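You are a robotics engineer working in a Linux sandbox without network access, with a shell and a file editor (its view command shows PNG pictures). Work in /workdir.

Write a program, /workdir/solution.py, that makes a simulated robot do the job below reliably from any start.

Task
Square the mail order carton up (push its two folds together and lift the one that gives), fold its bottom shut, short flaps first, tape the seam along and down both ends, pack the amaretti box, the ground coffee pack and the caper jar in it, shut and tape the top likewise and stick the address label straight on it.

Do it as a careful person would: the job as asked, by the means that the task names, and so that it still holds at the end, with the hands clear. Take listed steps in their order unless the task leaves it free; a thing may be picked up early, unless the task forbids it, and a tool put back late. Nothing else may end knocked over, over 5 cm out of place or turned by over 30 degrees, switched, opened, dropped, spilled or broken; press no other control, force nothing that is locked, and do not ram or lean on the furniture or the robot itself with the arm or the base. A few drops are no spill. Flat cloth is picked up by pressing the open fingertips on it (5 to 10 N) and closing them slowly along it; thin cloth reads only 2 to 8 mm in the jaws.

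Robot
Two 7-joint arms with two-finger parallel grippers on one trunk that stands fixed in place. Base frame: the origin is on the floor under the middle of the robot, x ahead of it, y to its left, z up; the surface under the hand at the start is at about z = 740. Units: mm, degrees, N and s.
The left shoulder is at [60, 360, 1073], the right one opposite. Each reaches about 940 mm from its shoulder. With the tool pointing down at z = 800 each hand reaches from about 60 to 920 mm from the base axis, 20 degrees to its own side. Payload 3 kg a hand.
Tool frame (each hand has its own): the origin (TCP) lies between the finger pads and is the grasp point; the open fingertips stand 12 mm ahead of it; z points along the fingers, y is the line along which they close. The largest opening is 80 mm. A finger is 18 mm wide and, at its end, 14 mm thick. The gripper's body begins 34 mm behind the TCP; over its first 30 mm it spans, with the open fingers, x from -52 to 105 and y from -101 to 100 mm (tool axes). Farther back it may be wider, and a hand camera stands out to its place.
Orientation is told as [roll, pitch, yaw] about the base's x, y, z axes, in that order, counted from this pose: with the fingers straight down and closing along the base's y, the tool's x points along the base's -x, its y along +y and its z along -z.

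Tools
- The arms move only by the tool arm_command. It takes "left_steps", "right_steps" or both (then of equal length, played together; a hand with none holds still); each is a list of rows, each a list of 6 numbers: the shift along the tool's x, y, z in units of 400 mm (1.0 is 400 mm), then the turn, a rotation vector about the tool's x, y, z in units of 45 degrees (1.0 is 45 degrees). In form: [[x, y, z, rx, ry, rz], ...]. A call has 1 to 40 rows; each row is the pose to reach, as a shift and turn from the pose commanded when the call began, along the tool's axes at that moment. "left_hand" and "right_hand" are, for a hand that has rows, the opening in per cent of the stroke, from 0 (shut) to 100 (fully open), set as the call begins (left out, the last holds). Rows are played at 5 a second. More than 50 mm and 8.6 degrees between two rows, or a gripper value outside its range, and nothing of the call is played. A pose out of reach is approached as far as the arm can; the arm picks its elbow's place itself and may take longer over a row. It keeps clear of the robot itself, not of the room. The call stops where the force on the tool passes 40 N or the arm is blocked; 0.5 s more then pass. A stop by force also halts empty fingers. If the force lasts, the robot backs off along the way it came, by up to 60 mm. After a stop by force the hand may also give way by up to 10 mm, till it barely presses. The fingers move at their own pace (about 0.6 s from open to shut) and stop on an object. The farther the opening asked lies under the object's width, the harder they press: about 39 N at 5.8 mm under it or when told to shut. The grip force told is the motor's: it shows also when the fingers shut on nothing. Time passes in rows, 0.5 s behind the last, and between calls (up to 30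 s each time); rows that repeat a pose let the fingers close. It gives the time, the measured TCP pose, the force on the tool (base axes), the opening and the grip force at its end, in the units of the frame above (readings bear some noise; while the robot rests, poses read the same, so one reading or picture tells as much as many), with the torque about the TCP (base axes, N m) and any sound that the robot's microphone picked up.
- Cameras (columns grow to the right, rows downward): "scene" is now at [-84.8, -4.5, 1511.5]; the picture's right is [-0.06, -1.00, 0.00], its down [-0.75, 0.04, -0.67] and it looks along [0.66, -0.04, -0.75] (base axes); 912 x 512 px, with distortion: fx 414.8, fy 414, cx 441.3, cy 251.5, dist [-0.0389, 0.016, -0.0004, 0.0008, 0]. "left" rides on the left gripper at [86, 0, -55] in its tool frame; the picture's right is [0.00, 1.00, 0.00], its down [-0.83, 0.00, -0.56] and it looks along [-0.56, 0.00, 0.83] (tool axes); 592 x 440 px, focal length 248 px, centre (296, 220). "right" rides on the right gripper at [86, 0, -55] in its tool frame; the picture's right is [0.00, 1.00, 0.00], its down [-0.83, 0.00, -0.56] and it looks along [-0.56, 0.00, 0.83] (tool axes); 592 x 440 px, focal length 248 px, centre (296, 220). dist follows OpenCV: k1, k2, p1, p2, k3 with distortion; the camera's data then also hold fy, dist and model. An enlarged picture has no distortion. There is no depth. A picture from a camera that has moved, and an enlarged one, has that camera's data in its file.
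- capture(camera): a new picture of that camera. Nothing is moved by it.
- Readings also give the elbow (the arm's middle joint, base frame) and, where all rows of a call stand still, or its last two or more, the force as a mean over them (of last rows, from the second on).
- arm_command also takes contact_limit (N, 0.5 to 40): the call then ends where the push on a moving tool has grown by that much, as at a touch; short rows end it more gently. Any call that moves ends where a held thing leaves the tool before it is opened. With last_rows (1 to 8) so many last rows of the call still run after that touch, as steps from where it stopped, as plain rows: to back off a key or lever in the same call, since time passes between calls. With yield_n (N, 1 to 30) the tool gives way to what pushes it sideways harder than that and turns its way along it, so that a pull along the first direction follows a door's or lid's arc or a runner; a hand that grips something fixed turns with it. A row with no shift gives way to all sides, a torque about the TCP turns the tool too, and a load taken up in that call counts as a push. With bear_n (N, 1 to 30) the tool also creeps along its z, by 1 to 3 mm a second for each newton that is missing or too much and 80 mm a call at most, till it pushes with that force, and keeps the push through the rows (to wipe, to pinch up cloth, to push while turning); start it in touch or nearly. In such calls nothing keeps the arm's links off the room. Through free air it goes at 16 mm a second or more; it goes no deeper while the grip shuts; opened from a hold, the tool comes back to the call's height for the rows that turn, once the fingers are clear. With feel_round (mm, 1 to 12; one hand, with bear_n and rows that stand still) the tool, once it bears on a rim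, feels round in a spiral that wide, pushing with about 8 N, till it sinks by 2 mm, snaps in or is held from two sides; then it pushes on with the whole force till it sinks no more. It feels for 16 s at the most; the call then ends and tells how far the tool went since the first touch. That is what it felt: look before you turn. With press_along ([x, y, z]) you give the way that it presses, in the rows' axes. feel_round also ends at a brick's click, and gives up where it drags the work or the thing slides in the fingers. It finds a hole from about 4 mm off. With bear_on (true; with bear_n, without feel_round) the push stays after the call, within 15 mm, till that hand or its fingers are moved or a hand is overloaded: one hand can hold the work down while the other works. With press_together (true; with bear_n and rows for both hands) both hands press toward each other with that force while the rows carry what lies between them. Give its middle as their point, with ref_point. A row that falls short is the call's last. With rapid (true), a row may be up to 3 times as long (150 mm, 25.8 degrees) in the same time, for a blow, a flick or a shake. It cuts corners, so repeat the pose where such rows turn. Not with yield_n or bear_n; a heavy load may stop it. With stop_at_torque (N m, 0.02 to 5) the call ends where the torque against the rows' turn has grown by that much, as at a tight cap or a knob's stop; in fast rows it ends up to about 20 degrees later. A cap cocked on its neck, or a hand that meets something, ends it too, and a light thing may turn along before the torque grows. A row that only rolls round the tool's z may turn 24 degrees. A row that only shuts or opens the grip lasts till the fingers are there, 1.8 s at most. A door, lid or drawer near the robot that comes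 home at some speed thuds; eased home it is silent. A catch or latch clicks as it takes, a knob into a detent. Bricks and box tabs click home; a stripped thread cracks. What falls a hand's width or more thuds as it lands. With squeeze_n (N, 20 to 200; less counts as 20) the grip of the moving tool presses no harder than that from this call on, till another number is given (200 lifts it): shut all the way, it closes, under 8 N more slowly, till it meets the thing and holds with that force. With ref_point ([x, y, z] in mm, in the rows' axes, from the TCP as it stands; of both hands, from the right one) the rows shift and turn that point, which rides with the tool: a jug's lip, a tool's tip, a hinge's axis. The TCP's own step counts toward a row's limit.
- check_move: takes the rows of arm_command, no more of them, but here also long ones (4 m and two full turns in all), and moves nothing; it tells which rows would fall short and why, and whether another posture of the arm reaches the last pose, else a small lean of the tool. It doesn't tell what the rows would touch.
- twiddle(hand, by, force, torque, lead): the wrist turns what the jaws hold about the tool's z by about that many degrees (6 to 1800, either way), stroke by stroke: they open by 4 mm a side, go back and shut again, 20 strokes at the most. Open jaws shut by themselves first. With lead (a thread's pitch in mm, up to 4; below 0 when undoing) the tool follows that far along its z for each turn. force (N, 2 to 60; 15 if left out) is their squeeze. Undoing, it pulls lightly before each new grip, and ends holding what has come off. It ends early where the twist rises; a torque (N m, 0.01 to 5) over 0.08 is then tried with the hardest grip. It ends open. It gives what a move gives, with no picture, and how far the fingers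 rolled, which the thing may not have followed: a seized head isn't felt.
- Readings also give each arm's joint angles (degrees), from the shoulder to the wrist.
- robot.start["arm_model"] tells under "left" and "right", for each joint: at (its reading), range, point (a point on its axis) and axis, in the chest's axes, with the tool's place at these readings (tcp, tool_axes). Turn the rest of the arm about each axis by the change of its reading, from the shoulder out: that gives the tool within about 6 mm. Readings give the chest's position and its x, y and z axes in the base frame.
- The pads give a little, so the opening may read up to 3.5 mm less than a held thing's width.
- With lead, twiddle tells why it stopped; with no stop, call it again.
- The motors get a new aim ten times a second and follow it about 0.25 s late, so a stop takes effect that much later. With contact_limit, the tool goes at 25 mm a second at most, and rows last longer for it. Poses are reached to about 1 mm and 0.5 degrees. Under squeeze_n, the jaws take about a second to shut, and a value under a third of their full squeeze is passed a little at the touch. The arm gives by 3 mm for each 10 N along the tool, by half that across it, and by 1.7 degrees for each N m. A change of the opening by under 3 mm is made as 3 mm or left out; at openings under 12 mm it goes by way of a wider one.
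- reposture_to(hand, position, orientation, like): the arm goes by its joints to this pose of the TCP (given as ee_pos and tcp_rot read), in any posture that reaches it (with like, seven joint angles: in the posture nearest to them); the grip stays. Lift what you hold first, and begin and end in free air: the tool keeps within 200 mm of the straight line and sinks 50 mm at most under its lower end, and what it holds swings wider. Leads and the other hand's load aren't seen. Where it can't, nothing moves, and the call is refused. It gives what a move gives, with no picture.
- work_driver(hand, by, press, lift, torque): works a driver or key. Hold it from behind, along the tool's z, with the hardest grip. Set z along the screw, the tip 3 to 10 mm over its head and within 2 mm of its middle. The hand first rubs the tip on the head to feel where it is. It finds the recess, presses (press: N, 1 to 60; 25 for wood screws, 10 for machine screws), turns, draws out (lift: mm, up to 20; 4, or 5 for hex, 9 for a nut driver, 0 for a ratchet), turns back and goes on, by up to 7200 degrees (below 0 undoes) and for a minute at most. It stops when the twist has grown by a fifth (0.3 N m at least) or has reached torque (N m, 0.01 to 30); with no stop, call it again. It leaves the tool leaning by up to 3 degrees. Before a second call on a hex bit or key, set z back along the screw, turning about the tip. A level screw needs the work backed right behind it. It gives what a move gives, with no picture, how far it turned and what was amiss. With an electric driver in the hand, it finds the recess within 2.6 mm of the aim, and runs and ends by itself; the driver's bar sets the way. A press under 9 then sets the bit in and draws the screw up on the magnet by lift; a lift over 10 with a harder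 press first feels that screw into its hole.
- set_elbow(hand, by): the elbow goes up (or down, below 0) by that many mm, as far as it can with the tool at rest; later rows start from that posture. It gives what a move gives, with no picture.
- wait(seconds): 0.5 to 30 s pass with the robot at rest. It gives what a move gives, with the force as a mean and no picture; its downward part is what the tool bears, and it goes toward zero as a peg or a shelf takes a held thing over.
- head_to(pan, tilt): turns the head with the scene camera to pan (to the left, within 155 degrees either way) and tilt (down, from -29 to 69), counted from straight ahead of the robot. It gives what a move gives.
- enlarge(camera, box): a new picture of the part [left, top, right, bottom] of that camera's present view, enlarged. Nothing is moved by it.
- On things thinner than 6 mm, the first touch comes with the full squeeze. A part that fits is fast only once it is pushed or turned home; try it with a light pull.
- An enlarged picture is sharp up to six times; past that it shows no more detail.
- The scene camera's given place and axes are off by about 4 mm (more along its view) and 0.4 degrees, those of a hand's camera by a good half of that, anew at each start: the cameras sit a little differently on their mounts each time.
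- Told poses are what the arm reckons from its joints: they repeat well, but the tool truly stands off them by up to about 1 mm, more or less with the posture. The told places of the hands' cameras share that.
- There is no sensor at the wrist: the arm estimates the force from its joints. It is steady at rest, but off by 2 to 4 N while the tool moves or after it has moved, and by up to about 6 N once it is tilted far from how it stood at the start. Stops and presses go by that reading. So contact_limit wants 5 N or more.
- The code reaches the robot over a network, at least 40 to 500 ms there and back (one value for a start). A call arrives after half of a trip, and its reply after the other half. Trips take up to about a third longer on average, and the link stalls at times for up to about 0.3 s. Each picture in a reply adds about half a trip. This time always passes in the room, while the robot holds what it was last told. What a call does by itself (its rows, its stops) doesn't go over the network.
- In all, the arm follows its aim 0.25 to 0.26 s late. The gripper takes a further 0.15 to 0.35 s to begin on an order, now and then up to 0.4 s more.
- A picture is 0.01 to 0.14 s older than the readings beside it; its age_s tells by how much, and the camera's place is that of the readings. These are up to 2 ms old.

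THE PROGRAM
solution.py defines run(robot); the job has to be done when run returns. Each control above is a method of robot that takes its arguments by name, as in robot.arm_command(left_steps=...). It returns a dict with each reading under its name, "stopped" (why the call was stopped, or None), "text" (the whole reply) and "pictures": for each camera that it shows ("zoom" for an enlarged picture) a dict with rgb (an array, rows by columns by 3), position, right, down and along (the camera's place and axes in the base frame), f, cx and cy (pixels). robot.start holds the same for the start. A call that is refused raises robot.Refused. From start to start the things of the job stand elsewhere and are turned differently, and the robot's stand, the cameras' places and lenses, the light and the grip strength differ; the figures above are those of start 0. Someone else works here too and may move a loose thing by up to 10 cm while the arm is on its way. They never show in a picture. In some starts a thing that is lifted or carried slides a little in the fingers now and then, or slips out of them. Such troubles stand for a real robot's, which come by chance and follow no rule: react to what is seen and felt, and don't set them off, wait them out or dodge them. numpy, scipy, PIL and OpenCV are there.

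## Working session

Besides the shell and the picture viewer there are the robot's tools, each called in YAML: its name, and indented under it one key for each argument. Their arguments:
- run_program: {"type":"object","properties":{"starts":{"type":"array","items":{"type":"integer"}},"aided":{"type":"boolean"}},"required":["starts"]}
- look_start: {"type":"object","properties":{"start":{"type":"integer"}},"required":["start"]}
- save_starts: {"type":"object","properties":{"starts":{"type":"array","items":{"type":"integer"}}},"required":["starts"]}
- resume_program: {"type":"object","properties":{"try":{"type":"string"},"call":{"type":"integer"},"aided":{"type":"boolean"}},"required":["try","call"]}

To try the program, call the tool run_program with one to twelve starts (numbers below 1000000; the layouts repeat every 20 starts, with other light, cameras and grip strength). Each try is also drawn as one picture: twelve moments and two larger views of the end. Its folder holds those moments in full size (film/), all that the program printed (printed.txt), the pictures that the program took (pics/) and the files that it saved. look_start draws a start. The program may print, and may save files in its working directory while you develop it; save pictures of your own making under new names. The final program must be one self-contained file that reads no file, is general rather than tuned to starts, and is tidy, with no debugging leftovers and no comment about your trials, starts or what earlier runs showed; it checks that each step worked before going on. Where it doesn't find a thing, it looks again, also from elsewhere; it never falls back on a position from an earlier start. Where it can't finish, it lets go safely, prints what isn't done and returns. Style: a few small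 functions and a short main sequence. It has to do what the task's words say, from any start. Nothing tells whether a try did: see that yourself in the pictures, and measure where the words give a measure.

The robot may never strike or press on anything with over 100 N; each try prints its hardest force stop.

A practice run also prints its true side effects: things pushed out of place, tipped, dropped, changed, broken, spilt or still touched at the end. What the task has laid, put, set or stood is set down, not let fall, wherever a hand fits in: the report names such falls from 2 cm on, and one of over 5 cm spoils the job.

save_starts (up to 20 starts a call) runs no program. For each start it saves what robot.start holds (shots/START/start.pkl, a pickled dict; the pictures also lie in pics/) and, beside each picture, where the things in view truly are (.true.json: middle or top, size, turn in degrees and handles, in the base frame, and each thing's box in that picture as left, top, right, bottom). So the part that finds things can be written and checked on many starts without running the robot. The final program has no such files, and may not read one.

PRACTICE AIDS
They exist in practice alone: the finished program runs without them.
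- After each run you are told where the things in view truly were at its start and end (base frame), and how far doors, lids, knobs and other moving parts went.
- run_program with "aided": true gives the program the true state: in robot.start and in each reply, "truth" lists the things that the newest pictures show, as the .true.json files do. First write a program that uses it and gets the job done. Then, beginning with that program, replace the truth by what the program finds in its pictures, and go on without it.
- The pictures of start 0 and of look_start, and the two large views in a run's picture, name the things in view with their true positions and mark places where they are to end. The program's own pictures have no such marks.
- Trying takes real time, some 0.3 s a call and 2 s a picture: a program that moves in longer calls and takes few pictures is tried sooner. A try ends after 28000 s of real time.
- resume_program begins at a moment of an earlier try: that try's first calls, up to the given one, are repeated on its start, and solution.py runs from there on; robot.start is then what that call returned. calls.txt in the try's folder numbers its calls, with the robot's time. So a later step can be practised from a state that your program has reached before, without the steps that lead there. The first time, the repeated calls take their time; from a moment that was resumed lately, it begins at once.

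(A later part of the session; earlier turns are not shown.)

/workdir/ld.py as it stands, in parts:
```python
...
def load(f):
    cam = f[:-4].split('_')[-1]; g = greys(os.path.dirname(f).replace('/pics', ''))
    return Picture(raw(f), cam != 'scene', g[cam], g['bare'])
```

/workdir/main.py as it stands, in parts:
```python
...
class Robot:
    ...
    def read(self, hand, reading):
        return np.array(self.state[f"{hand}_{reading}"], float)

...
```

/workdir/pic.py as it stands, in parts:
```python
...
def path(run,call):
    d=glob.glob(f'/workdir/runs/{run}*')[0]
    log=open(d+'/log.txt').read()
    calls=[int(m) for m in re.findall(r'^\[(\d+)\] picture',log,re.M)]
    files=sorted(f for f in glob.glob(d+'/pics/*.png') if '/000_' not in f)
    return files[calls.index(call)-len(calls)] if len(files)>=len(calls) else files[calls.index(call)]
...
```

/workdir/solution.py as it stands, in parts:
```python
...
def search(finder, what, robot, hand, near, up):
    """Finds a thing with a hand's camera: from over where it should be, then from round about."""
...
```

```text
truly, at the end (base frame, mm): mail order carton middle [519.0, -102.0, 797.0], turned 24.0 degrees; amaretti box middle [498.0, -177.0, 772.0], turned -157.0 degrees; mail order carton inside top [550.0, -172.0, 748.0], turned 24.0 degrees; ground coffee pack middle [601.0, -134.0, 770.0], turned -156.0 degrees; caper jar middle [578.0, -213.0, 773.0], turned 114.0 degrees; address label middle [535.0, -139.0, 855.0], turned -65.0 degrees; red tape gun middle [566.0, -652.0, 769.0], turned 14.0 degrees; mail order carton left top flap middle [486.0, -200.0, 849.0], turned to 89.9 degrees (shut 90.0, open 0.0); mail order carton back top flap middle [572.0, -205.0, 853.0], turned to 90.2 degrees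 (shut 90.0, open 0.0)
truly, parts that move: mail order carton back bottom flap turns from 90 (shut) to 0 (open) degrees: 0 at the start, -17 to 90 on the way, 90 at the end; mail order carton back wall turns from 90 (shut) to 0 (open) degrees: 178 at the start, 45 to 178 on the way, 92.5 at the end; mail order carton front bottom flap turns from 90 (shut) to 0 (open) degrees: 0 at the start, -2.1 to 90 on the way, 90 at the end; mail order carton left bottom flap turns from 90 (shut) to 0 (open) degrees: 0 at the start, 0 to 164.4 on the way, 89.7 at the end; mail order carton left wall turns from 90 (shut) to 0 (open) degrees: 2 at the start, 2 to 135 on the way, 87.5 at the end; mail order carton back top flap turns from 90 (shut) to 0 (open) degrees: 0 at the start, -104.9 to 90.3 on the way, 90.2 at the end; mail order carton front top flap turns from 90 (shut) to 0 (open) degrees: 0 at the start, -103.7 to 90.3 on the way, 90.2 at the end; mail order carton left top flap turns from 90 (shut) to 0 (open) degrees: 0 at the start, -1.6 to 114.3 on the way, 89.9 at the end

start 157: the program ran to its end; ended at 1106 s after 495 calls; force stops 0; side effects: amaretti box was let fall 3 cm into its place; ground coffee pack was let fall 4 cm into its place; picture: runs/114_start157/film.png
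truly, at the start (base frame, mm): mail order carton middle [565.0, -227.0, 742.0], turned -71.0 degrees; amaretti box middle [486.0, 65.0, 765.0], turned 100.0 degrees; mail order carton inside top [518.0, -243.0, 818.0], turned -71.0 degrees; ground coffee pack middle [514.0, 263.0, 762.0], turned 57.0 degrees; caper jar middle [637.0, 212.0, 770.0], turned -33.0 degrees; address label middle [602.0, 64.0, 815.0], turned -120.0 degrees; mail order carton left bottom flap middle [469.0, -223.0, 748.0], turned to 0.0 degrees (shut 90.0, open 0.0); mail order carton front bottom flap middle [476.0, -257.0, 742.0], turned to 0.0 degrees (shut 90.0, open 0.0); mail order carton left wall middle [554.0, -194.0, 748.0], turned to 2.0 degrees (shut 90.0, open 0.0); label feeder middle [625.0, 51.0, 777.0], turned -120.0 degrees; mail order carton back bottom flap middle [524.0, -399.0, 751.0], turned to 0.0 degrees (shut 90.0, open 0.0); mail order carton back wall middle [613.0, -369.0, 751.0], turned to 178.0 degrees (shut 90.0, open 0.0); mail order carton left top flap middle [639.0, -165.0, 748.0], turned to 0.0 degrees (shut 90.0, open 0.0); mail order carton front top flap middle [654.0, -198.0, 742.0], turned to 0.0 degrees (shut 90.0, open 0.0); mail order carton back top flap middle [702.0, -340.0, 751.0], turned to 0.0 degrees (shut 90.0, open 0.0); red tape gun middle [628.0, -569.0, 769.0], turned 32.0 degrees
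truly, at the end (base frame, mm): mail order carton middle [519.0, -127.0, 797.0], turned 22.0 degrees; amaretti box middle [494.0, -206.0, 772.0], turned 22.0 degrees; mail order carton inside top [548.0, -198.0, 748.0], turned 22.0 degrees; ground coffee pack middle [600.0, -163.0, 770.0], turned -158.0 degrees; caper jar middle [571.0, -242.0, 773.0], turned -61.0 degrees; address label middle [533.0, -166.0, 855.0], turned -68.0 degrees; red tape gun middle [634.0, -567.0, 769.0], turned 32.0 degrees; mail order carton left top flap middle [482.0, -223.0, 849.0], turned to 89.9 degrees (shut 90.0, open 0.0); mail order carton back top flap middle [568.0, -232.0, 853.0], turned to 90.2 degrees (shut 90.0, open 0.0); mail order carton left wall middle [447.0, -239.0, 797.0], turned to 87.5 degrees (shut 90.0, open 0.0); mail order carton back wall middle [582.0, -267.0, 797.0], turned to 92.5 degrees (shut 90.0, open 0.0)
truly, parts that move: mail order carton left bottom flap turns from 90 (shut) to 0 (open) degrees: 0 at the start, -0.2 to 172 on the way, 89.7 at the end; mail order carton front bottom flap turns from 90 (shut) to 0 (open) degrees: 0 at the start, -2.2 to 90.3 on the way, 90 at the end; mail order carton left wall turns from 90 (shut) to 0 (open) degrees: 2 at the start, 2 to 99.3 on the way, 87.5 at the end; mail order carton back bottom flap turns from 90 (shut) to 0 (open) degrees: 0 at the start, -11.6 to 90.3 on the way, 90 at the end; mail order carton back wall turns from 90 (shut) to 0 (open) degrees: 178 at the start, 80.7 to 178 on the way, 92.5 at the end; mail order carton left top flap turns from 90 (shut) to 0 (open) degrees: 0 at the start, -1.4 to 110.1 on the way, 89.9 at the end; mail order carton front top flap turns from 90 (shut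) to 0 (open) degrees: 0 at the start, -104.8 to 90.3 on the way, 90.2 at the end; mail order carton back top flap turns from 90 (shut) to 0 (open) degrees: 0 at the start, -104.1 to 90.3 on the way, 90.2 at the end
pack_good: the fingers missed the caper jar

start 158: the program ran to its end; ended at 1286 s after 551 calls; force stops 0; side effects: none; picture: runs/114_start158/film.png
truly, at the start (base frame, mm): amaretti box middle [526.0, 67.0, 765.0], turned 131.0 degrees; mail order carton inside top [563.0, -208.0, 818.0], turned -92.0 degrees; ground coffee pack middle [649.0, -14.0, 762.0], turned -108.0 degrees; caper jar middle [718.0, 186.0, 770.0], turned -45.0 degrees; address label middle [789.0, -13.0, 815.0], turned -65.0 degrees; mail order carton back bottom flap middle [514.0, -357.0, 751.0], turned to 0.0 degrees (shut 90.0, open 0.0); mail order carton back wall middle [608.0, -360.0, 751.0], turned to 178.0 degrees (shut 90.0, open 0.0); mail order carton back top flap middle [702.0, -363.0, 751.0], turned to 0.0 degrees (shut 90.0, open 0.0); mail order carton front bottom flap middle [519.0, -207.0, 742.0], turned to 0.0 degrees (shut 90.0, open 0.0); mail order carton left bottom flap middle [524.0, -172.0, 748.0], turned to 0.0 degrees (shut 90.0, open 0.0); mail order carton left wall middle [614.0, -175.0, 748.0], turned to 2.0 degrees (shut 90.0, open 0.0); mail order carton front top flap middle [707.0, -213.0, 742.0], turned to 0.0 degrees (shut 90.0, open 0.0); mail order carton left top flap middle [704.0, -178.0, 748.0], turned to 0.0 degrees (shut 90.0, open 0.0); water globe middle [690.0, 760.0, 788.0], turned -90.0 degrees; shower tray middle [560.0, 880.0, 749.0], turned -90.0 degrees; red tape gun middle [696.0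, -632.0, 769.0], turned 0.0 degrees
truly, at the end (base frame, mm): mail order carton middle [598.0, -243.0, 797.0], turned 25.0 degrees; amaretti box middle [577.0, -320.0, 772.0], turned 25.0 degrees; ground coffee pack middle [678.0, -273.0, 770.0], turned 24.0 degrees; caper jar middle [660.0, -353.0, 773.0], turned -61.0 degrees; address label middle [615.0, -278.0, 855.0], turned -66.0 degrees; mail order carton left top flap middle [565.0, -341.0, 849.0], turned to 89.8 degrees (shut 90.0, open 0.0); mail order carton left wall middle [531.0, -358.0, 797.0], turned to 87.5 degrees (shut 90.0, open 0.0); mail order carton back top flap middle [652.0, -345.0, 853.0], turned to 90.1 degrees (shut 90.0, open 0.0); mail order carton front top flap middle [614.0, -278.0, 853.0], turned to 90.1 degrees (shut 90.0, open 0.0); mail order carton back wall middle [668.0, -380.0, 797.0], turned to 92.5 degrees (shut 90.0, open 0.0); mail order carton left bottom flap middle [565.0, -341.0, 745.0], turned to 89.7 degrees (shut 90.0, open 0.0); red tape gun middle [698.0, -632.0, 769.0], turned 0.0 degrees; mail order carton right top flap middle [701.0, -282.0, 849.0], turned to 89.8 degrees (shut 90.0, open 0.0)
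truly, parts that move: mail order carton back bottom flap turns from 90 (shut) to 0 (open) degrees: 0 at the start, -24.1 to 90.3 on the way, 90 at the end; mail order carton back wall turns from 90 (shut) to 0 (open) degrees: 178 at the start, 45 to 178 on the way, 92.5 at the end; mail order carton back top flap turns from 90 (shut) to 0 (open) degrees: 0 at the start, -104.2 to 90.3 on the way, 90.1 at the end; mail order carton front bottom flap turns from 90 (shut) to 0 (open) degrees: 0 at the start, -2.2 to 90.3 on the way, 90 at the end; mail order carton left bottom flap turns from 90 (shut) to 0 (open) degrees: 0 at the start, -0.1 to 166.8 on the way, 89.7 at the end; mail order carton left wall turns from 90 (shut) to 0 (open) degrees: 2 at the start, 2 to 135 on the way, 87.5 at the end; mail order carton front top flap turns from 90 (shut) to 0 (open) degrees: 0 at the start, -106.1 to 90.3 on the way, 90.1 at the end; mail order carton left top flap turns from 90 (shut) to 0 (open) degrees: 0 at the start, -1.5 to 115.5 on the way, 89.8 at the end
tape_seam: the arm was stopped: stopped in row 5 (right hand): the held thing left the tool; the commanded pose is now the measured one
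pack_good: the fingers missed the caper jar

start 159: the program ran to its end; ended at 1209 s after 479 calls; force stops 0; side effects: ground coffee pack was let fall 3 cm into its place; picture: runs/114_start159/film.png
truly, at the start (base frame, mm): mail order carton middle [571.0, -210.0, 742.0], turned -103.0 degrees; amaretti box middle [503.0, 119.0, 765.0], turned -88.0 degrees; mail order carton inside top [523.0, -200.0, 818.0], turned -103.0 degrees; ground coffee pack middle [558.0, -6.0, 762.0], turned -70.0 degrees; caper jar middle [537.0, 238.0, 770.0], turned 99.0 degrees; address label middle [733.0, -4.0, 815.0], turned -110.0 degrees; mail order carton back wall middle [538.0, -357.0, 751.0], turned to 178.0 degrees (shut 90.0, open 0.0); mail order carton left wall middle [579.0, -176.0, 748.0], turned to 2.0 degrees (shut 90.0, open 0.0); mail order carton back top flap middle [630.0, -377.0, 751.0], turned to 0.0 degrees (shut 90.0, open 0.0); mail order carton back bottom flap middle [447.0, -336.0, 751.0], turned to 0.0 degrees (shut 90.0, open 0.0); mail order carton front top flap middle [663.0, -231.0, 742.0], turned to 0.0 degrees (shut 90.0, open 0.0); mail order carton front bottom flap middle [480.0, -190.0, 742.0], turned to 0.0 degrees (shut 90.0, open 0.0); mail order carton left top flap middle [667.0, -196.0, 748.0], turned to 0.0 degrees (shut 90.0, open 0.0); mail order carton left bottom flap middle [491.0, -156.0, 748.0], turned to 0.0 degrees (shut 90.0, open 0.0); label feeder middle [758.0, -12.0, 777.0], turned -110.0 degrees; red tape gun middle [721.0, -609.0, 769.0], turned 26.0 degrees
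truly, at the end (base frame, mm): mail order carton middle [534.0, -144.0, 797.0], turned 19.0 degrees; amaretti box middle [505.0, -222.0, 772.0], turned -161.0 degrees; ground coffee pack middle [611.0, -183.0, 770.0], turned 19.0 degrees; caper jar middle [581.0, -260.0, 773.0], turned 73.0 degrees; address label middle [547.0, -180.0, 855.0], turned -71.0 degrees; mail order carton left top flap middle [492.0, -238.0, 849.0], turned to 89.8 degrees (shut 90.0, open 0.0); mail order carton back top flap middle [577.0, -251.0, 853.0], turned to 90.1 degrees (shut 90.0, open 0.0); mail order carton back wall middle [590.0, -287.0, 797.0], turned to 92.5 degrees (shut 90.0, open 0.0); mail order carton left wall middle [456.0, -252.0, 797.0], turned to 87.5 degrees (shut 90.0, open 0.0); red tape gun middle [719.0, -608.0, 769.0], turned 26.0 degrees
truly, parts that move: mail order carton back wall turns from 90 (shut) to 0 (open) degrees: 178 at the start, 45 to 178 on the way, 92.5 at the end; mail order carton left wall turns from 90 (shut) to 0 (open) degrees: 2 at the start, 2 to 135 on the way, 87.5 at the end; mail order carton back top flap turns from 90 (shut) to 0 (open) degrees: 0 at the start, -103.5 to 90.3 on the way, 90.1 at the end; mail order carton back bottom flap turns from 90 (shut) to 0 (open) degrees: 0 at the start, -20 to 90.5 on the way, 90 at the end; mail order carton front top flap turns from 90 (shut) to 0 (open) degrees: 0 at the start, -104.2 to 90.3 on the way, 90.2 at the end; mail order carton front bottom flap turns from 90 (shut) to 0 (open) degrees: 0 at the start, -2.1 to 90.5 on the way, 90 at the end; mail order carton left top flap turns from 90 (shut) to 0 (open) degrees: 0 at the start, -1.7 to 114.6 on the way, 89.8 at the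 end; mail order carton left bottom flap turns from 90 (shut) to 0 (open) degrees: 0 at the start, -0.3 to 169.1 on the way, 89.7 at the end
park_good: the fingers missed the ground coffee pack

start 160: the program ran to its end; ended at 1057 s after 482 calls; force stops 0; side effects: amaretti box was let fall 2 cm into its place; ground coffee pack was let fall 2 cm into its place; picture: runs/114_start160/film.png
truly, at the start (base frame, mm): mail order carton middle [635.0, -169.0, 742.0], turned -147.0 degrees; amaretti box middle [455.0, 7.0, 765.0], turned 80.0 degrees; mail order carton inside top [608.0, -127.0, 818.0], turned -147.0 degrees; ground coffee pack middle [563.0, 95.0, 762.0], turned -106.0 degrees; caper jar middle [456.0, 168.0, 770.0], turned 99.0 degrees; address label middle [725.0, 44.0, 815.0], turned -100.0 degrees; mail order carton back top flap middle [561.0, -330.0, 751.0], turned to 0.0 degrees (shut 90.0, open 0.0); mail order carton back wall middle [510.0, -251.0, 751.0], turned to 178.0 degrees (shut 90.0, open 0.0); mail order carton back bottom flap middle [458.0, -173.0, 751.0], turned to 0.0 degrees (shut 90.0, open 0.0); mail order carton front top flap middle [687.0, -247.0, 742.0], turned to 0.0 degrees (shut 90.0, open 0.0); mail order carton right bottom flap middle [431.0, -196.0, 744.0], turned to -0.0 degrees (shut 90.0, open 0.0); mail order carton left top flap middle [714.0, -225.0, 748.0], turned to 0.0 degrees (shut 90.0, open 0.0); mail order carton left wall middle [664.0, -150.0, 748.0], turned to 2.0 degrees (shut 90.0, open 0.0); label feeder middle [751.0, 39.0, 777.0], turned -100.0 degrees; mail order carton front bottom flap middle [583.0, -91.0, 742.0], turned to 0.0 degrees (shut 90.0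, open 0.0); mail order carton left bottom flap middle [615.0, -74.0, 748.0], turned to 0.0 degrees (shut 90.0, open 0.0)
truly, at the end (base frame, mm): mail order carton middle [511.0, -113.0, 797.0], turned 24.0 degrees; amaretti box middle [486.0, -194.0, 772.0], turned 24.0 degrees; mail order carton inside top [542.0, -183.0, 748.0], turned 24.0 degrees; ground coffee pack middle [592.0, -145.0, 770.0], turned 24.0 degrees; caper jar middle [568.0, -225.0, 773.0], turned 74.0 degrees; address label middle [528.0, -149.0, 855.0], turned -66.0 degrees; red tape gun middle [635.0, -573.0, 769.0], turned 22.0 degrees; mail order carton left top flap middle [477.0, -210.0, 849.0], turned to 89.9 degrees (shut 90.0, open 0.0); mail order carton back top flap middle [563.0, -216.0, 853.0], turned to 90.2 degrees (shut 90.0, open 0.0); mail order carton left wall middle [442.0, -227.0, 797.0], turned to 87.5 degrees (shut 90.0, open 0.0); mail order carton back wall middle [578.0, -251.0, 797.0], turned to 92.5 degrees (shut 90.0, open 0.0)
truly, parts that move: mail order carton back top flap turns from 90 (shut) to 0 (open) degrees: 0 at the start, -104 to 90.3 on the way, 90.2 at the end; mail order carton back wall turns from 90 (shut) to 0 (open) degrees: 178 at the start, 45 to 178 on the way, 92.5 at the end; mail order carton back bottom flap turns from 90 (shut) to 0 (open) degrees: 0 at the start, -12.2 to 90.4 on the way, 90 at the end; mail order carton front top flap turns from 90 (shut) to 0 (open) degrees: 0 at the start, -104.4 to 90.3 on the way, 90.2 at the end; mail order carton right bottom flap turns from 90 (shut) to 0 (open) degrees: -0 at the start, -0 to 168.4 on the way, 89.7 at the end; mail order carton left top flap turns from 90 (shut) to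 0 (open) degrees: 0 at the start, -1.6 to 112.6 on the way, 89.9 at the end; mail order carton left wall turns from 90 (shut) to 0 (open) degrees: 2 at the start, 2 to 135 on the way, 87.5 at the end; mail order carton front bottom flap turns from 90 (shut) to 0 (open) degrees: 0 at the start, -2.1 to 90.4 on the way, 90 at the end
pack_good: the arm was stopped: stopped in row 3 (left hand): the held thing left the tool; the commanded pose is now the measured one

start 165: the program ran to its end; ended at 1040 s after 485 calls; force stops 0; side effects: ground coffee pack was let fall 3 cm into its place; picture: runs/114_start165/film.png
truly, at the start (base frame, mm): mail order carton middle [600.0, -96.0, 742.0], turned -120.0 degrees; amaretti box middle [514.0, 325.0, 765.0], turned 129.0 degrees; mail order carton inside top [558.0, -71.0, 818.0], turned -120.0 degrees; ground coffee pack middle [455.0, 86.0, 762.0], turned -166.0 degrees; caper jar middle [554.0, 96.0, 770.0], turned -23.0 degrees; address label middle [693.0, 202.0, 815.0], turned -103.0 degrees; mail order carton back top flap middle [606.0, -273.0, 751.0], turned to 0.0 degrees (shut 90.0, open 0.0); mail order carton front top flap middle [682.0, -143.0, 742.0], turned to 0.0 degrees (shut 90.0, open 0.0); mail order carton back wall middle [525.0, -226.0, 751.0], turned to 178.0 degrees (shut 90.0, open 0.0); mail order carton left top flap middle [696.0, -111.0, 748.0], turned to 0.0 degrees (shut 90.0, open 0.0); carton leaflet middle [873.0, -121.0, 873.0], turned -83.0 degrees; mail order carton left wall middle [618.0, -66.0, 748.0], turned to 2.0 degrees (shut 90.0, open 0.0); label feeder middle [718.0, 197.0, 777.0], turned -103.0 degrees; red tape gun middle [624.0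, -469.0, 769.0], turned 4.0 degrees; mail order carton back bottom flap middle [444.0, -179.0, 751.0], turned to 0.0 degrees (shut 90.0, open 0.0); mail order carton right bottom flap middle [430.0, -211.0, 744.0], turned to -0.0 degrees (shut 90.0, open 0.0)
truly, at the end (base frame, mm): mail order carton middle [524.0, -92.0, 797.0], turned 18.0 degrees; amaretti box middle [488.0, -165.0, 772.0], turned 17.0 degrees; mail order carton inside top [548.0, -166.0, 748.0], turned 18.0 degrees; ground coffee pack middle [603.0, -127.0, 770.0], turned -162.0 degrees; caper jar middle [571.0, -210.0, 773.0], turned -2.0 degrees; address label middle [536.0, -131.0, 855.0], turned -72.0 degrees; red tape gun middle [624.0, -468.0, 769.0], turned 5.0 degrees
truly, parts that move: mail order carton back top flap turns from 90 (shut) to 0 (open) degrees: 0 at the start, -104.6 to 90.3 on the way, 89.9 at the end; mail order carton front top flap turns from 90 (shut) to 0 (open) degrees: 0 at the start, -104.3 to 90.3 on the way, 90.1 at the end; mail order carton back wall turns from 90 (shut) to 0 (open) degrees: 178 at the start, 45 to 178 on the way, 92.5 at the end; mail order carton left top flap turns from 90 (shut) to 0 (open) degrees: 0 at the start, -1.6 to 112.8 on the way, 89.7 at the end; mail order carton left wall turns from 90 (shut) to 0 (open) degrees: 2 at the start, 2 to 135 on the way, 87.5 at the end; mail order carton back bottom flap turns from 90 (shut) to 0 (open) degrees: 0 at the start, -15.8 to 90.3 on the way, 90 at the end; mail order carton right bottom flap turns from 90 (shut) to 0 (open) degrees: -0 at the start, -0.3 to 172 on the way, 89.7 at the end; mail order carton front bottom flap turns from 90 (shut) to 0 (open) degrees: 0 at the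 start, -2.2 to 90.3 on the way, 90 at the end
```

```bash
cd /workdir; cmp main.py solution.py && cp main.py final_114.py; cat > sheet.py <<'E'
import glob,json,os,sys
from PIL import Image, ImageDraw
def views(d):
    js=sorted(glob.glob(d+'/pics/*_right.json')); z=[json.load(open(j))['position'][2] for j in js]
    f=lambda h:[j.replace('.json','.png') for j,v in zip(js,z) if abs(v-(740+h+205))<4]
    return f(187),f(112),js[-1].replace('.json','.png')
def sheet(rows,out,w=296,h=220):
    W=Image.new('RGB',(max(map(len,rows))*w,h*len(rows)))
    for r,row in enumerate(rows):
        for c,f in enumerate(row):
            W.paste(Image.open(f).convert('RGB').crop((110,20,482,297)).resize((w,h),Image.LANCZOS),(c*w,r*h))
            ImageDraw.Draw(W).text((c*w+3,r*h+2),f.split('/')[1][4:]+' '+os.path.basename(f)[:3],fill=(255,255,0))
    W.save(out)
if __name__=='__main__':
    run,out=sys.argv[1:3]; rows=[]
    for s in sys.argv[3:]:
        b,t,l=views(f'runs/{run}_start{s}'); rows.append(b[-2:]+t[-2:]+[l])
    sheet(rows,out,256,190)
E
python3 - <<'E'
from sheet import *
rows=[]
for s in (151,154):
    b,t,l=views(f'runs/114_start{s}'); print(s,[x[-13:-10] for x in b],[x[-13:-10] for x in t]); rows+= [b,t]
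sheet(rows,'v/m.png',340,253)
E
```

```text
151 ['000', '312', '314', '439', '441'] ['700', '702']
154 ['265', '267'] ['506', '508', '618', '620']
```

View /workdir/v/m.png

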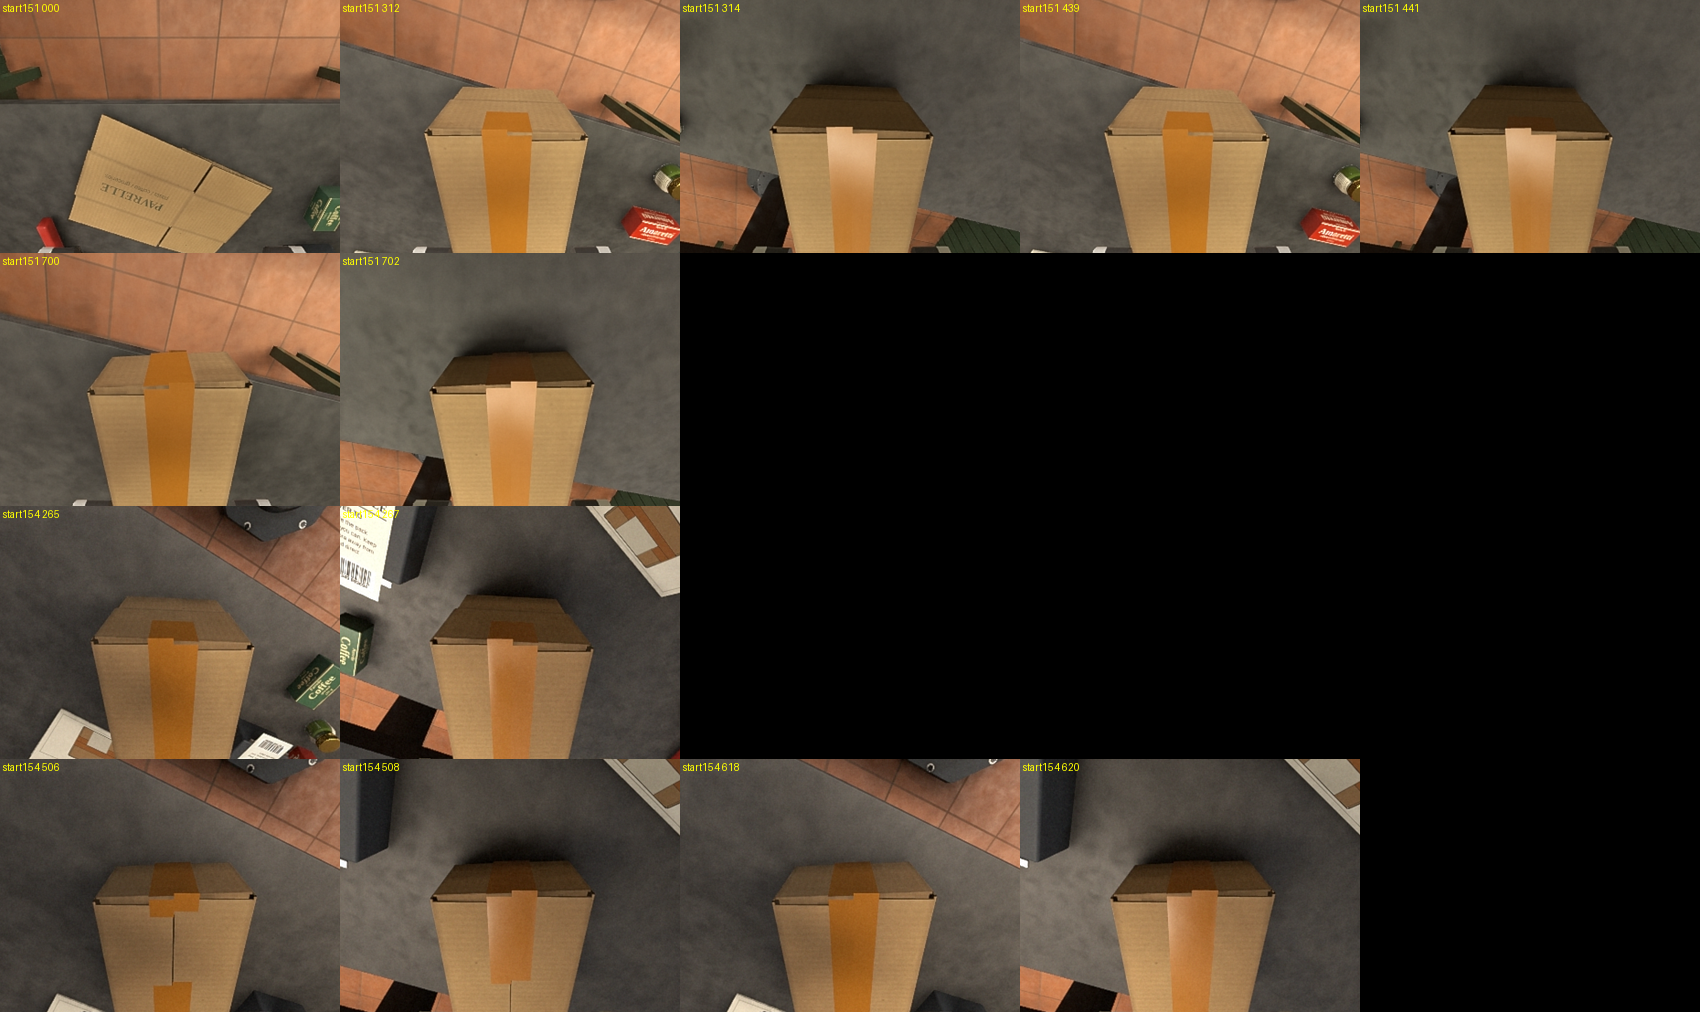

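```bash
cd /workdir && cmp solution.py main.py && cmp solution.py final_114.py && echo same && python3 sheet.py 114 v/m1.png 150 151 152 153 154 155 && python3 sheet.py 114 v/m2.png 156 157 158 159 160 165 && ls -la v/m1.png v/m2.png && cat sheet.py
```

```text
same
-rw-r--r-- 1 agent agent 2035697 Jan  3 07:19 v/m1.png
-rw-r--r-- 1 agent agent 1848191 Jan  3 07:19 v/m2.png
import glob,json,os,sys
from PIL import Image, ImageDraw
def views(d):
    js=sorted(glob.glob(d+'/pics/*_right.json')); z=[json.load(open(j))['position'][2] for j in js]
    f=lambda h:[j.replace('.json','.png') for j,v in zip(js,z) if abs(v-(740+h+205))<4]
    return f(187),f(112),js[-1].replace('.json','.png')
def sheet(rows,out,w=296,h=220):
    W=Image.new('RGB',(max(map(len,rows))*w,h*len(rows)))
    for r,row in enumerate(rows):
        for c,f in enumerate(row):
            W.paste(Image.open(f).convert('RGB').crop((110,20,482,297)).resize((w,h),Image.LANCZOS),(c*w,r*h))
            ImageDraw.Draw(W).text((c*w+3,r*h+2),f.split('/')[1][4:]+' '+os.path.basename(f)[:3],fill=(255,255,0))
    W.save(out)
if __name__=='__main__':
    run,out=sys.argv[1:3]; rows=[]
    for s in sys.argv[3:]:
        b,t,l=views(f'runs/{run}_start{s}'); rows.append(b[-2:]+t[-2:]+[l])
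    sheet(rows,out,256,190)
```

View /workdir/v/m1.png

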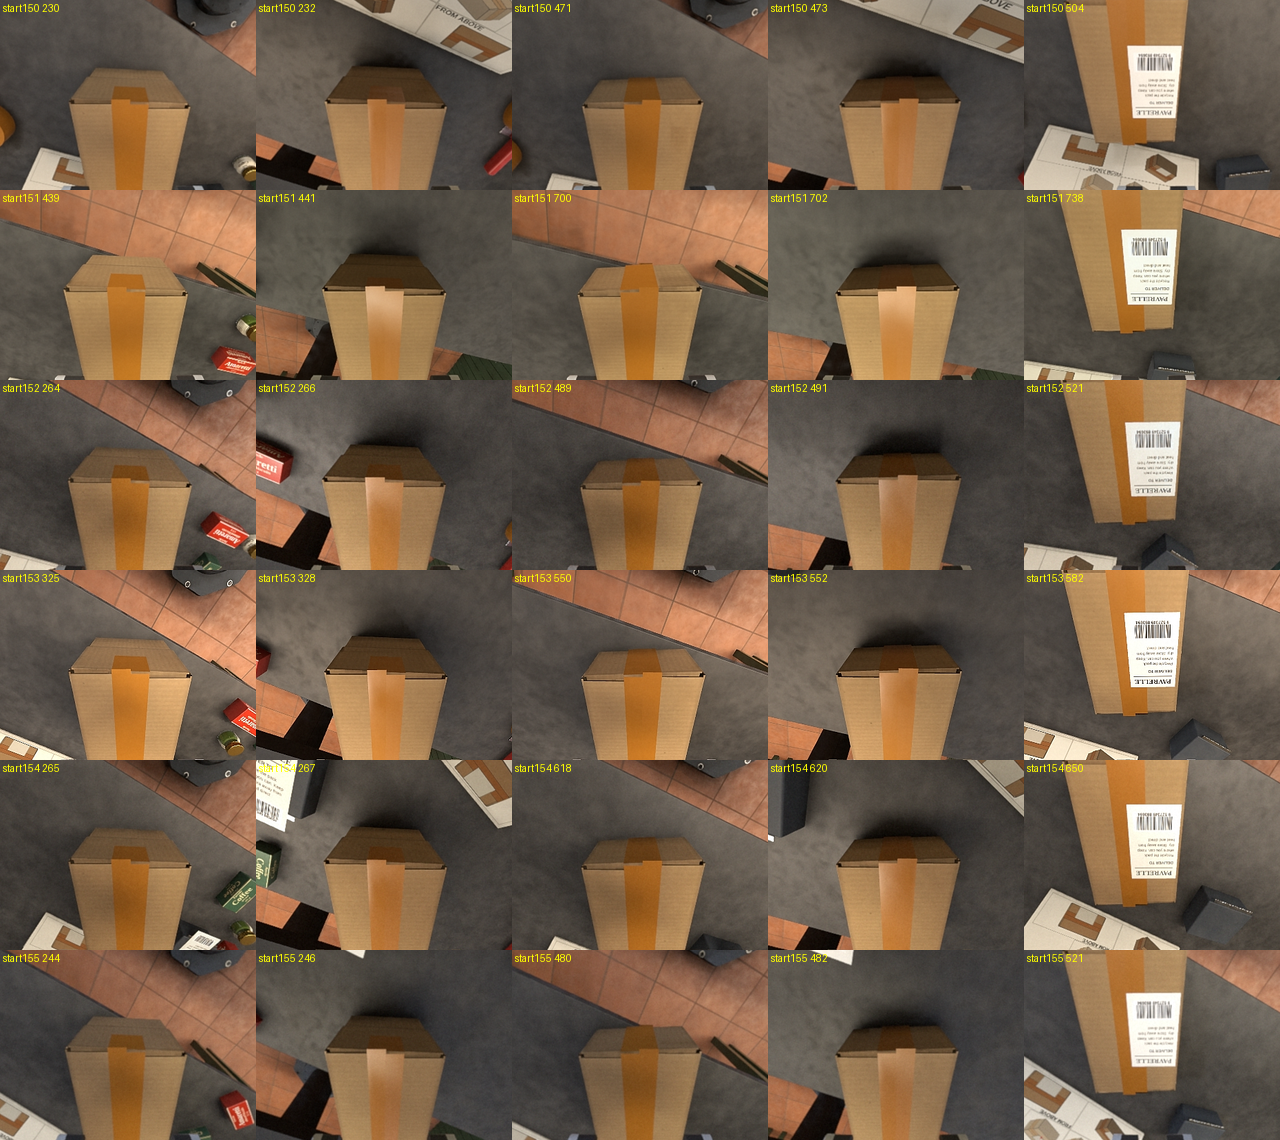

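View /workdir/v/m2.png

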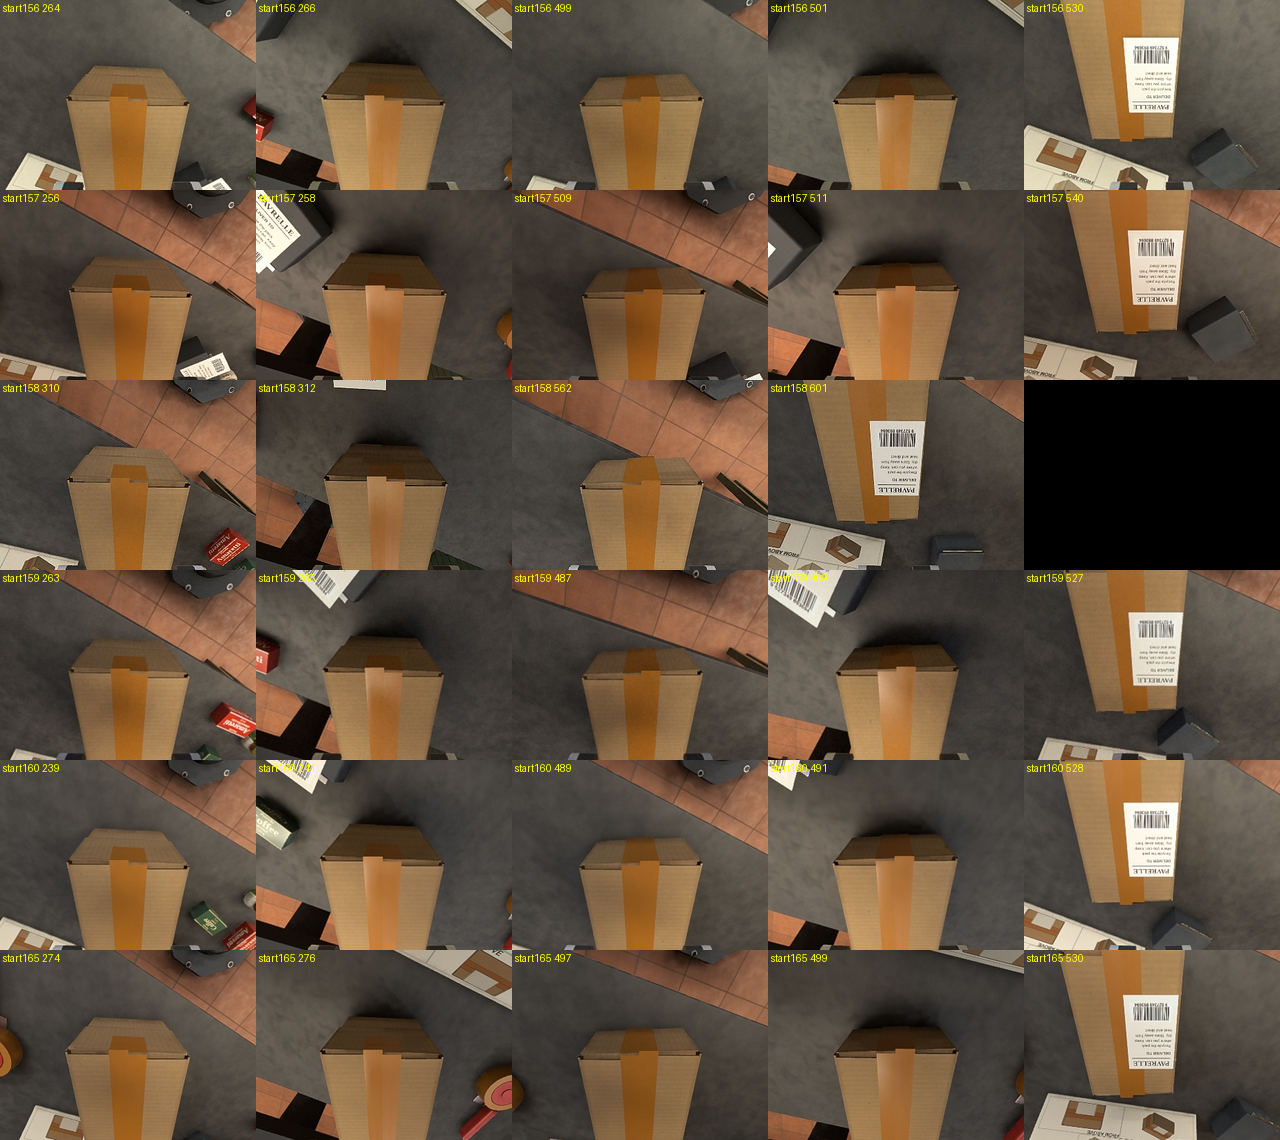

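```bash
cd /workdir && cat > far.py <<'E'
import glob,json,os,numpy as np
from PIL import Image, ImageDraw
from sheet import views
starts=[150,151,152,153,154,155,156,157,158,159,160,165]
d='runs/114_start158'
for j in sorted(glob.glob(d+'/pics/*_right.json'))[-14:]:
    print(os.path.basename(j),np.round(json.load(open(j))['position']))
print(open(d+'/printed.txt').read()[-1500:])
tiles=[]
for s in starts:
    b,t,l=views(f'runs/114_start{s}')
    for f in (b[-1],t[-1]):
        im=Image.open(f).convert('RGB').crop((190,95,402,195))
        a=np.asarray(im).astype(float)
        ref=np.percentile(a[30:60,60:150].max(2),70)
        a=np.clip(a*170/ref,0,255).astype('uint8')
        im=Image.fromarray(a).resize((318,150),Image.LANCZOS)
        ImageDraw.Draw(im).text((3,2),f'{s} {os.path.basename(f)[:3]}',fill=(255,255,0))
        tiles.append(im)
W=Image.new('RGB',(318*4,150*6))
for i,t in enumerate(tiles): W.paste(t,((i%4)*318,(i//4)*150))
W.save('v/far.png')
E
python3 far.py
```

```text
452_right.json [ 434. -189. 1191.]
460_right.json [ 447. -225. 1191.]
472_right.json [ 702. -386. 1098.]
474_right.json [ 569. -633. 1074.]
478_right.json [ 559. -648.  795.]
559_right.json [ 443. -227. 1190.]
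560_right.json [ 443. -227. 1190.]
562_right.json [ 392. -250. 1055.]
564_right.json [ 748.  -86. 1053.]
566_right.json [ 476. -168. 1124.]
568_right.json [ 440. -224. 1190.]
576_right.json [ 508. -370. 1189.]
578_right.json [ 675.  -65. 1064.]
601_right.json [ 540. -312. 1123.]
tape_seam: the arm was stopped: stopped in row 5 (right hand): the held thing left the tool; the commanded pose is now the measured one
pack_good: the fingers missed the caper jar
```

View /workdir/v/far.png

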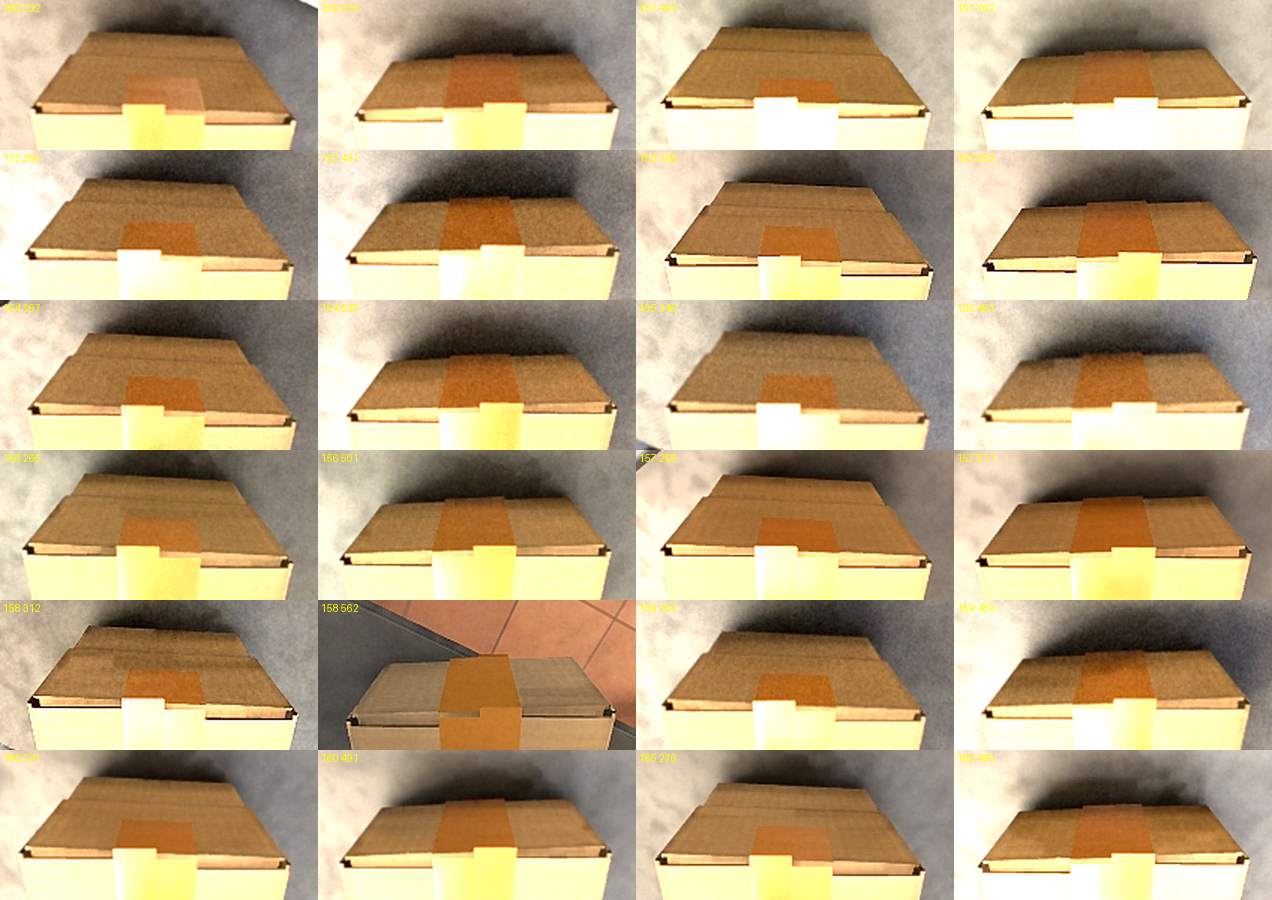

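```bash
cd /workdir && python3 - <<'E'
import numpy as np
from PIL import Image
im=Image.open('runs/114_start158/pics/564_right.png').convert('RGB').crop((170,75,422,215))
a=np.asarray(im).astype(float)
a=np.clip(a*170/np.percentile(a[50:80,80:170].max(2),70),0,255).astype('uint8')
Image.fromarray(a).resize((756,420),Image.LANCZOS).save('v/far158.png')
E
python3 - <<'E'
import ast,re
src=open('/workdir/solution.py').read()
t=ast.parse(src)
names=[]
for n in t.body:
    if isinstance(n,(ast.FunctionDef,ast.ClassDef)): names.append(n.name)
    if isinstance(n,ast.ClassDef): names+=[m.name for m in n.body if isinstance(m,ast.FunctionDef) and not m.name.startswith('__')]
    if isinstance(n,ast.Assign):
        for tg in n.targets: names+=[x.id for x in ast.walk(tg) if isinstance(x,ast.Name)]
    if isinstance(n,(ast.Import,ast.ImportFrom)): names+=[(a.asname or a.name).split('.')[0] for a in n.names]
print('unused',[x for x in names if len(re.findall(r'\b'+x+r'\b',src))<2])
print('lines',src.count('\n'),'max',max(map(len,src.split('\n'))))
fs=[(n.end_lineno-n.lineno+1,n.name) for n in ast.walk(t) if isinstance(n,ast.FunctionDef)]
print(len(fs),sorted(fs)[-6:])
for i,l in enumerate(src.split('\n'),1):
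    if re.search(r'truth|open\(|imwrite|\.save\(|pickle|debug|TODO|trial|start \d|print\(|import ',l): print(i,l)
E
tail -60 solution.py
```

```text
unused ['run']
lines 1710 max 120
200 [(24, 'square_carton'), (25, 'stand_carton_up'), (25, 'survey'), (27, 'make_room'), (27, 'run_tape'), (32, 'push_folds_together')]
2 from contextlib import contextmanager, suppress
3 from dataclasses import dataclass
5 import cv2
6 import numpy as np
7 from scipy.spatial.transform import Rotation
281     def footprint(self, outline, up):
310                 while (trial := score(values + step * move)) > best:
311                     values, best = values + step * move, trial
324         place, length, width = picture.footprint(outline, (low[2] + high[2]) / 2)
339         place, length, width = picture.footprint(outline, 28)
361     outlines = [o for o in picture.blobs("red") if wanted(picture.footprint(o, 30)[0])]
363         hub, length, width = picture.footprint(outline, 56)
375         handle, length, width = picture.footprint(outline, 32)
386         place, length, width = picture.footprint(outline, 8)
1697             print(f"{step.__name__}: {trouble}")
1710         print("Not done:", ", ".join(step.__name__.replace("_", " ") for step in to_do))
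    robot.grip(16, RIGHT)
    robot.move(RIGHT, held(-56, 32), step=3)
    with suppress(OutOfReach):
        robot.move(RIGHT, held(-85, 57), step=8)
        robot.move(RIGHT, box.pose(-85, -20, 270, yaw=90), step=25)
    robot.rest(RIGHT)
    robot.shift(LEFT, 25 * Z, step=8)
    robot.rest(LEFT)


def press_label(robot, label):
    robot.move(RIGHT, label.pose(0, 0, WALL + 90), grip=0)
    for along in (40, 0, -40):
        robot.move(RIGHT, label.pose(along, 0, WALL + 30), step=20)
        robot.move(RIGHT, label.pose(along, 0, WALL + TIP - 1), label.pose(along, 0, WALL + 30), step=3)


def label_on_carton(robot, box):
    robot.move(RIGHT, box.pose(0, 36, 330))
    return find_label(robot.picture(RIGHT), within(box, 90), WALL + 4)


def stick_label(robot, bench):
    if label_on_carton(robot, bench.carton) is None:
        clear_the_feeder(robot, bench)
        peel_label(robot, bench)
        lay_label(robot, bench.carton)
    label = label_on_carton(robot, bench.carton)
    require(label is not None, "the label is not on the carton")
    require(abs(wrap(label.yaw - bench.carton.yaw, 180)) < 8, "the label is not straight")
    press_label(robot, label)
    robot.rest(RIGHT)


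# ---------------------------------------------------------------- the job

STEPS = (make_room, open_carton, stand_carton_up, square_carton, fold_short_bottom_flaps, fold_long_bottom_flaps,
         tape_seam, turn_over, splay_top, pack_goods, fold_top, tape_seam, stick_label)


def attempt(step, robot, *arguments):
    """Does a step; after a trouble, the hands let go and it begins again with a new look."""
    for _ in range(6):
        try:
            return step(robot, *arguments)
        except Trouble as trouble:
            print(f"{step.__name__}: {trouble}")
            robot.let_go()
    raise GivenUp


def run(controls):
    robot, to_do = Robot(controls), list(STEPS)
    try:
        bench = attempt(survey, robot)
        while to_do:
            attempt(to_do[0], robot, bench)
            to_do.pop(0)
    except GivenUp:
        print("Not done:", ", ".join(step.__name__.replace("_", " ") for step in to_do))
```

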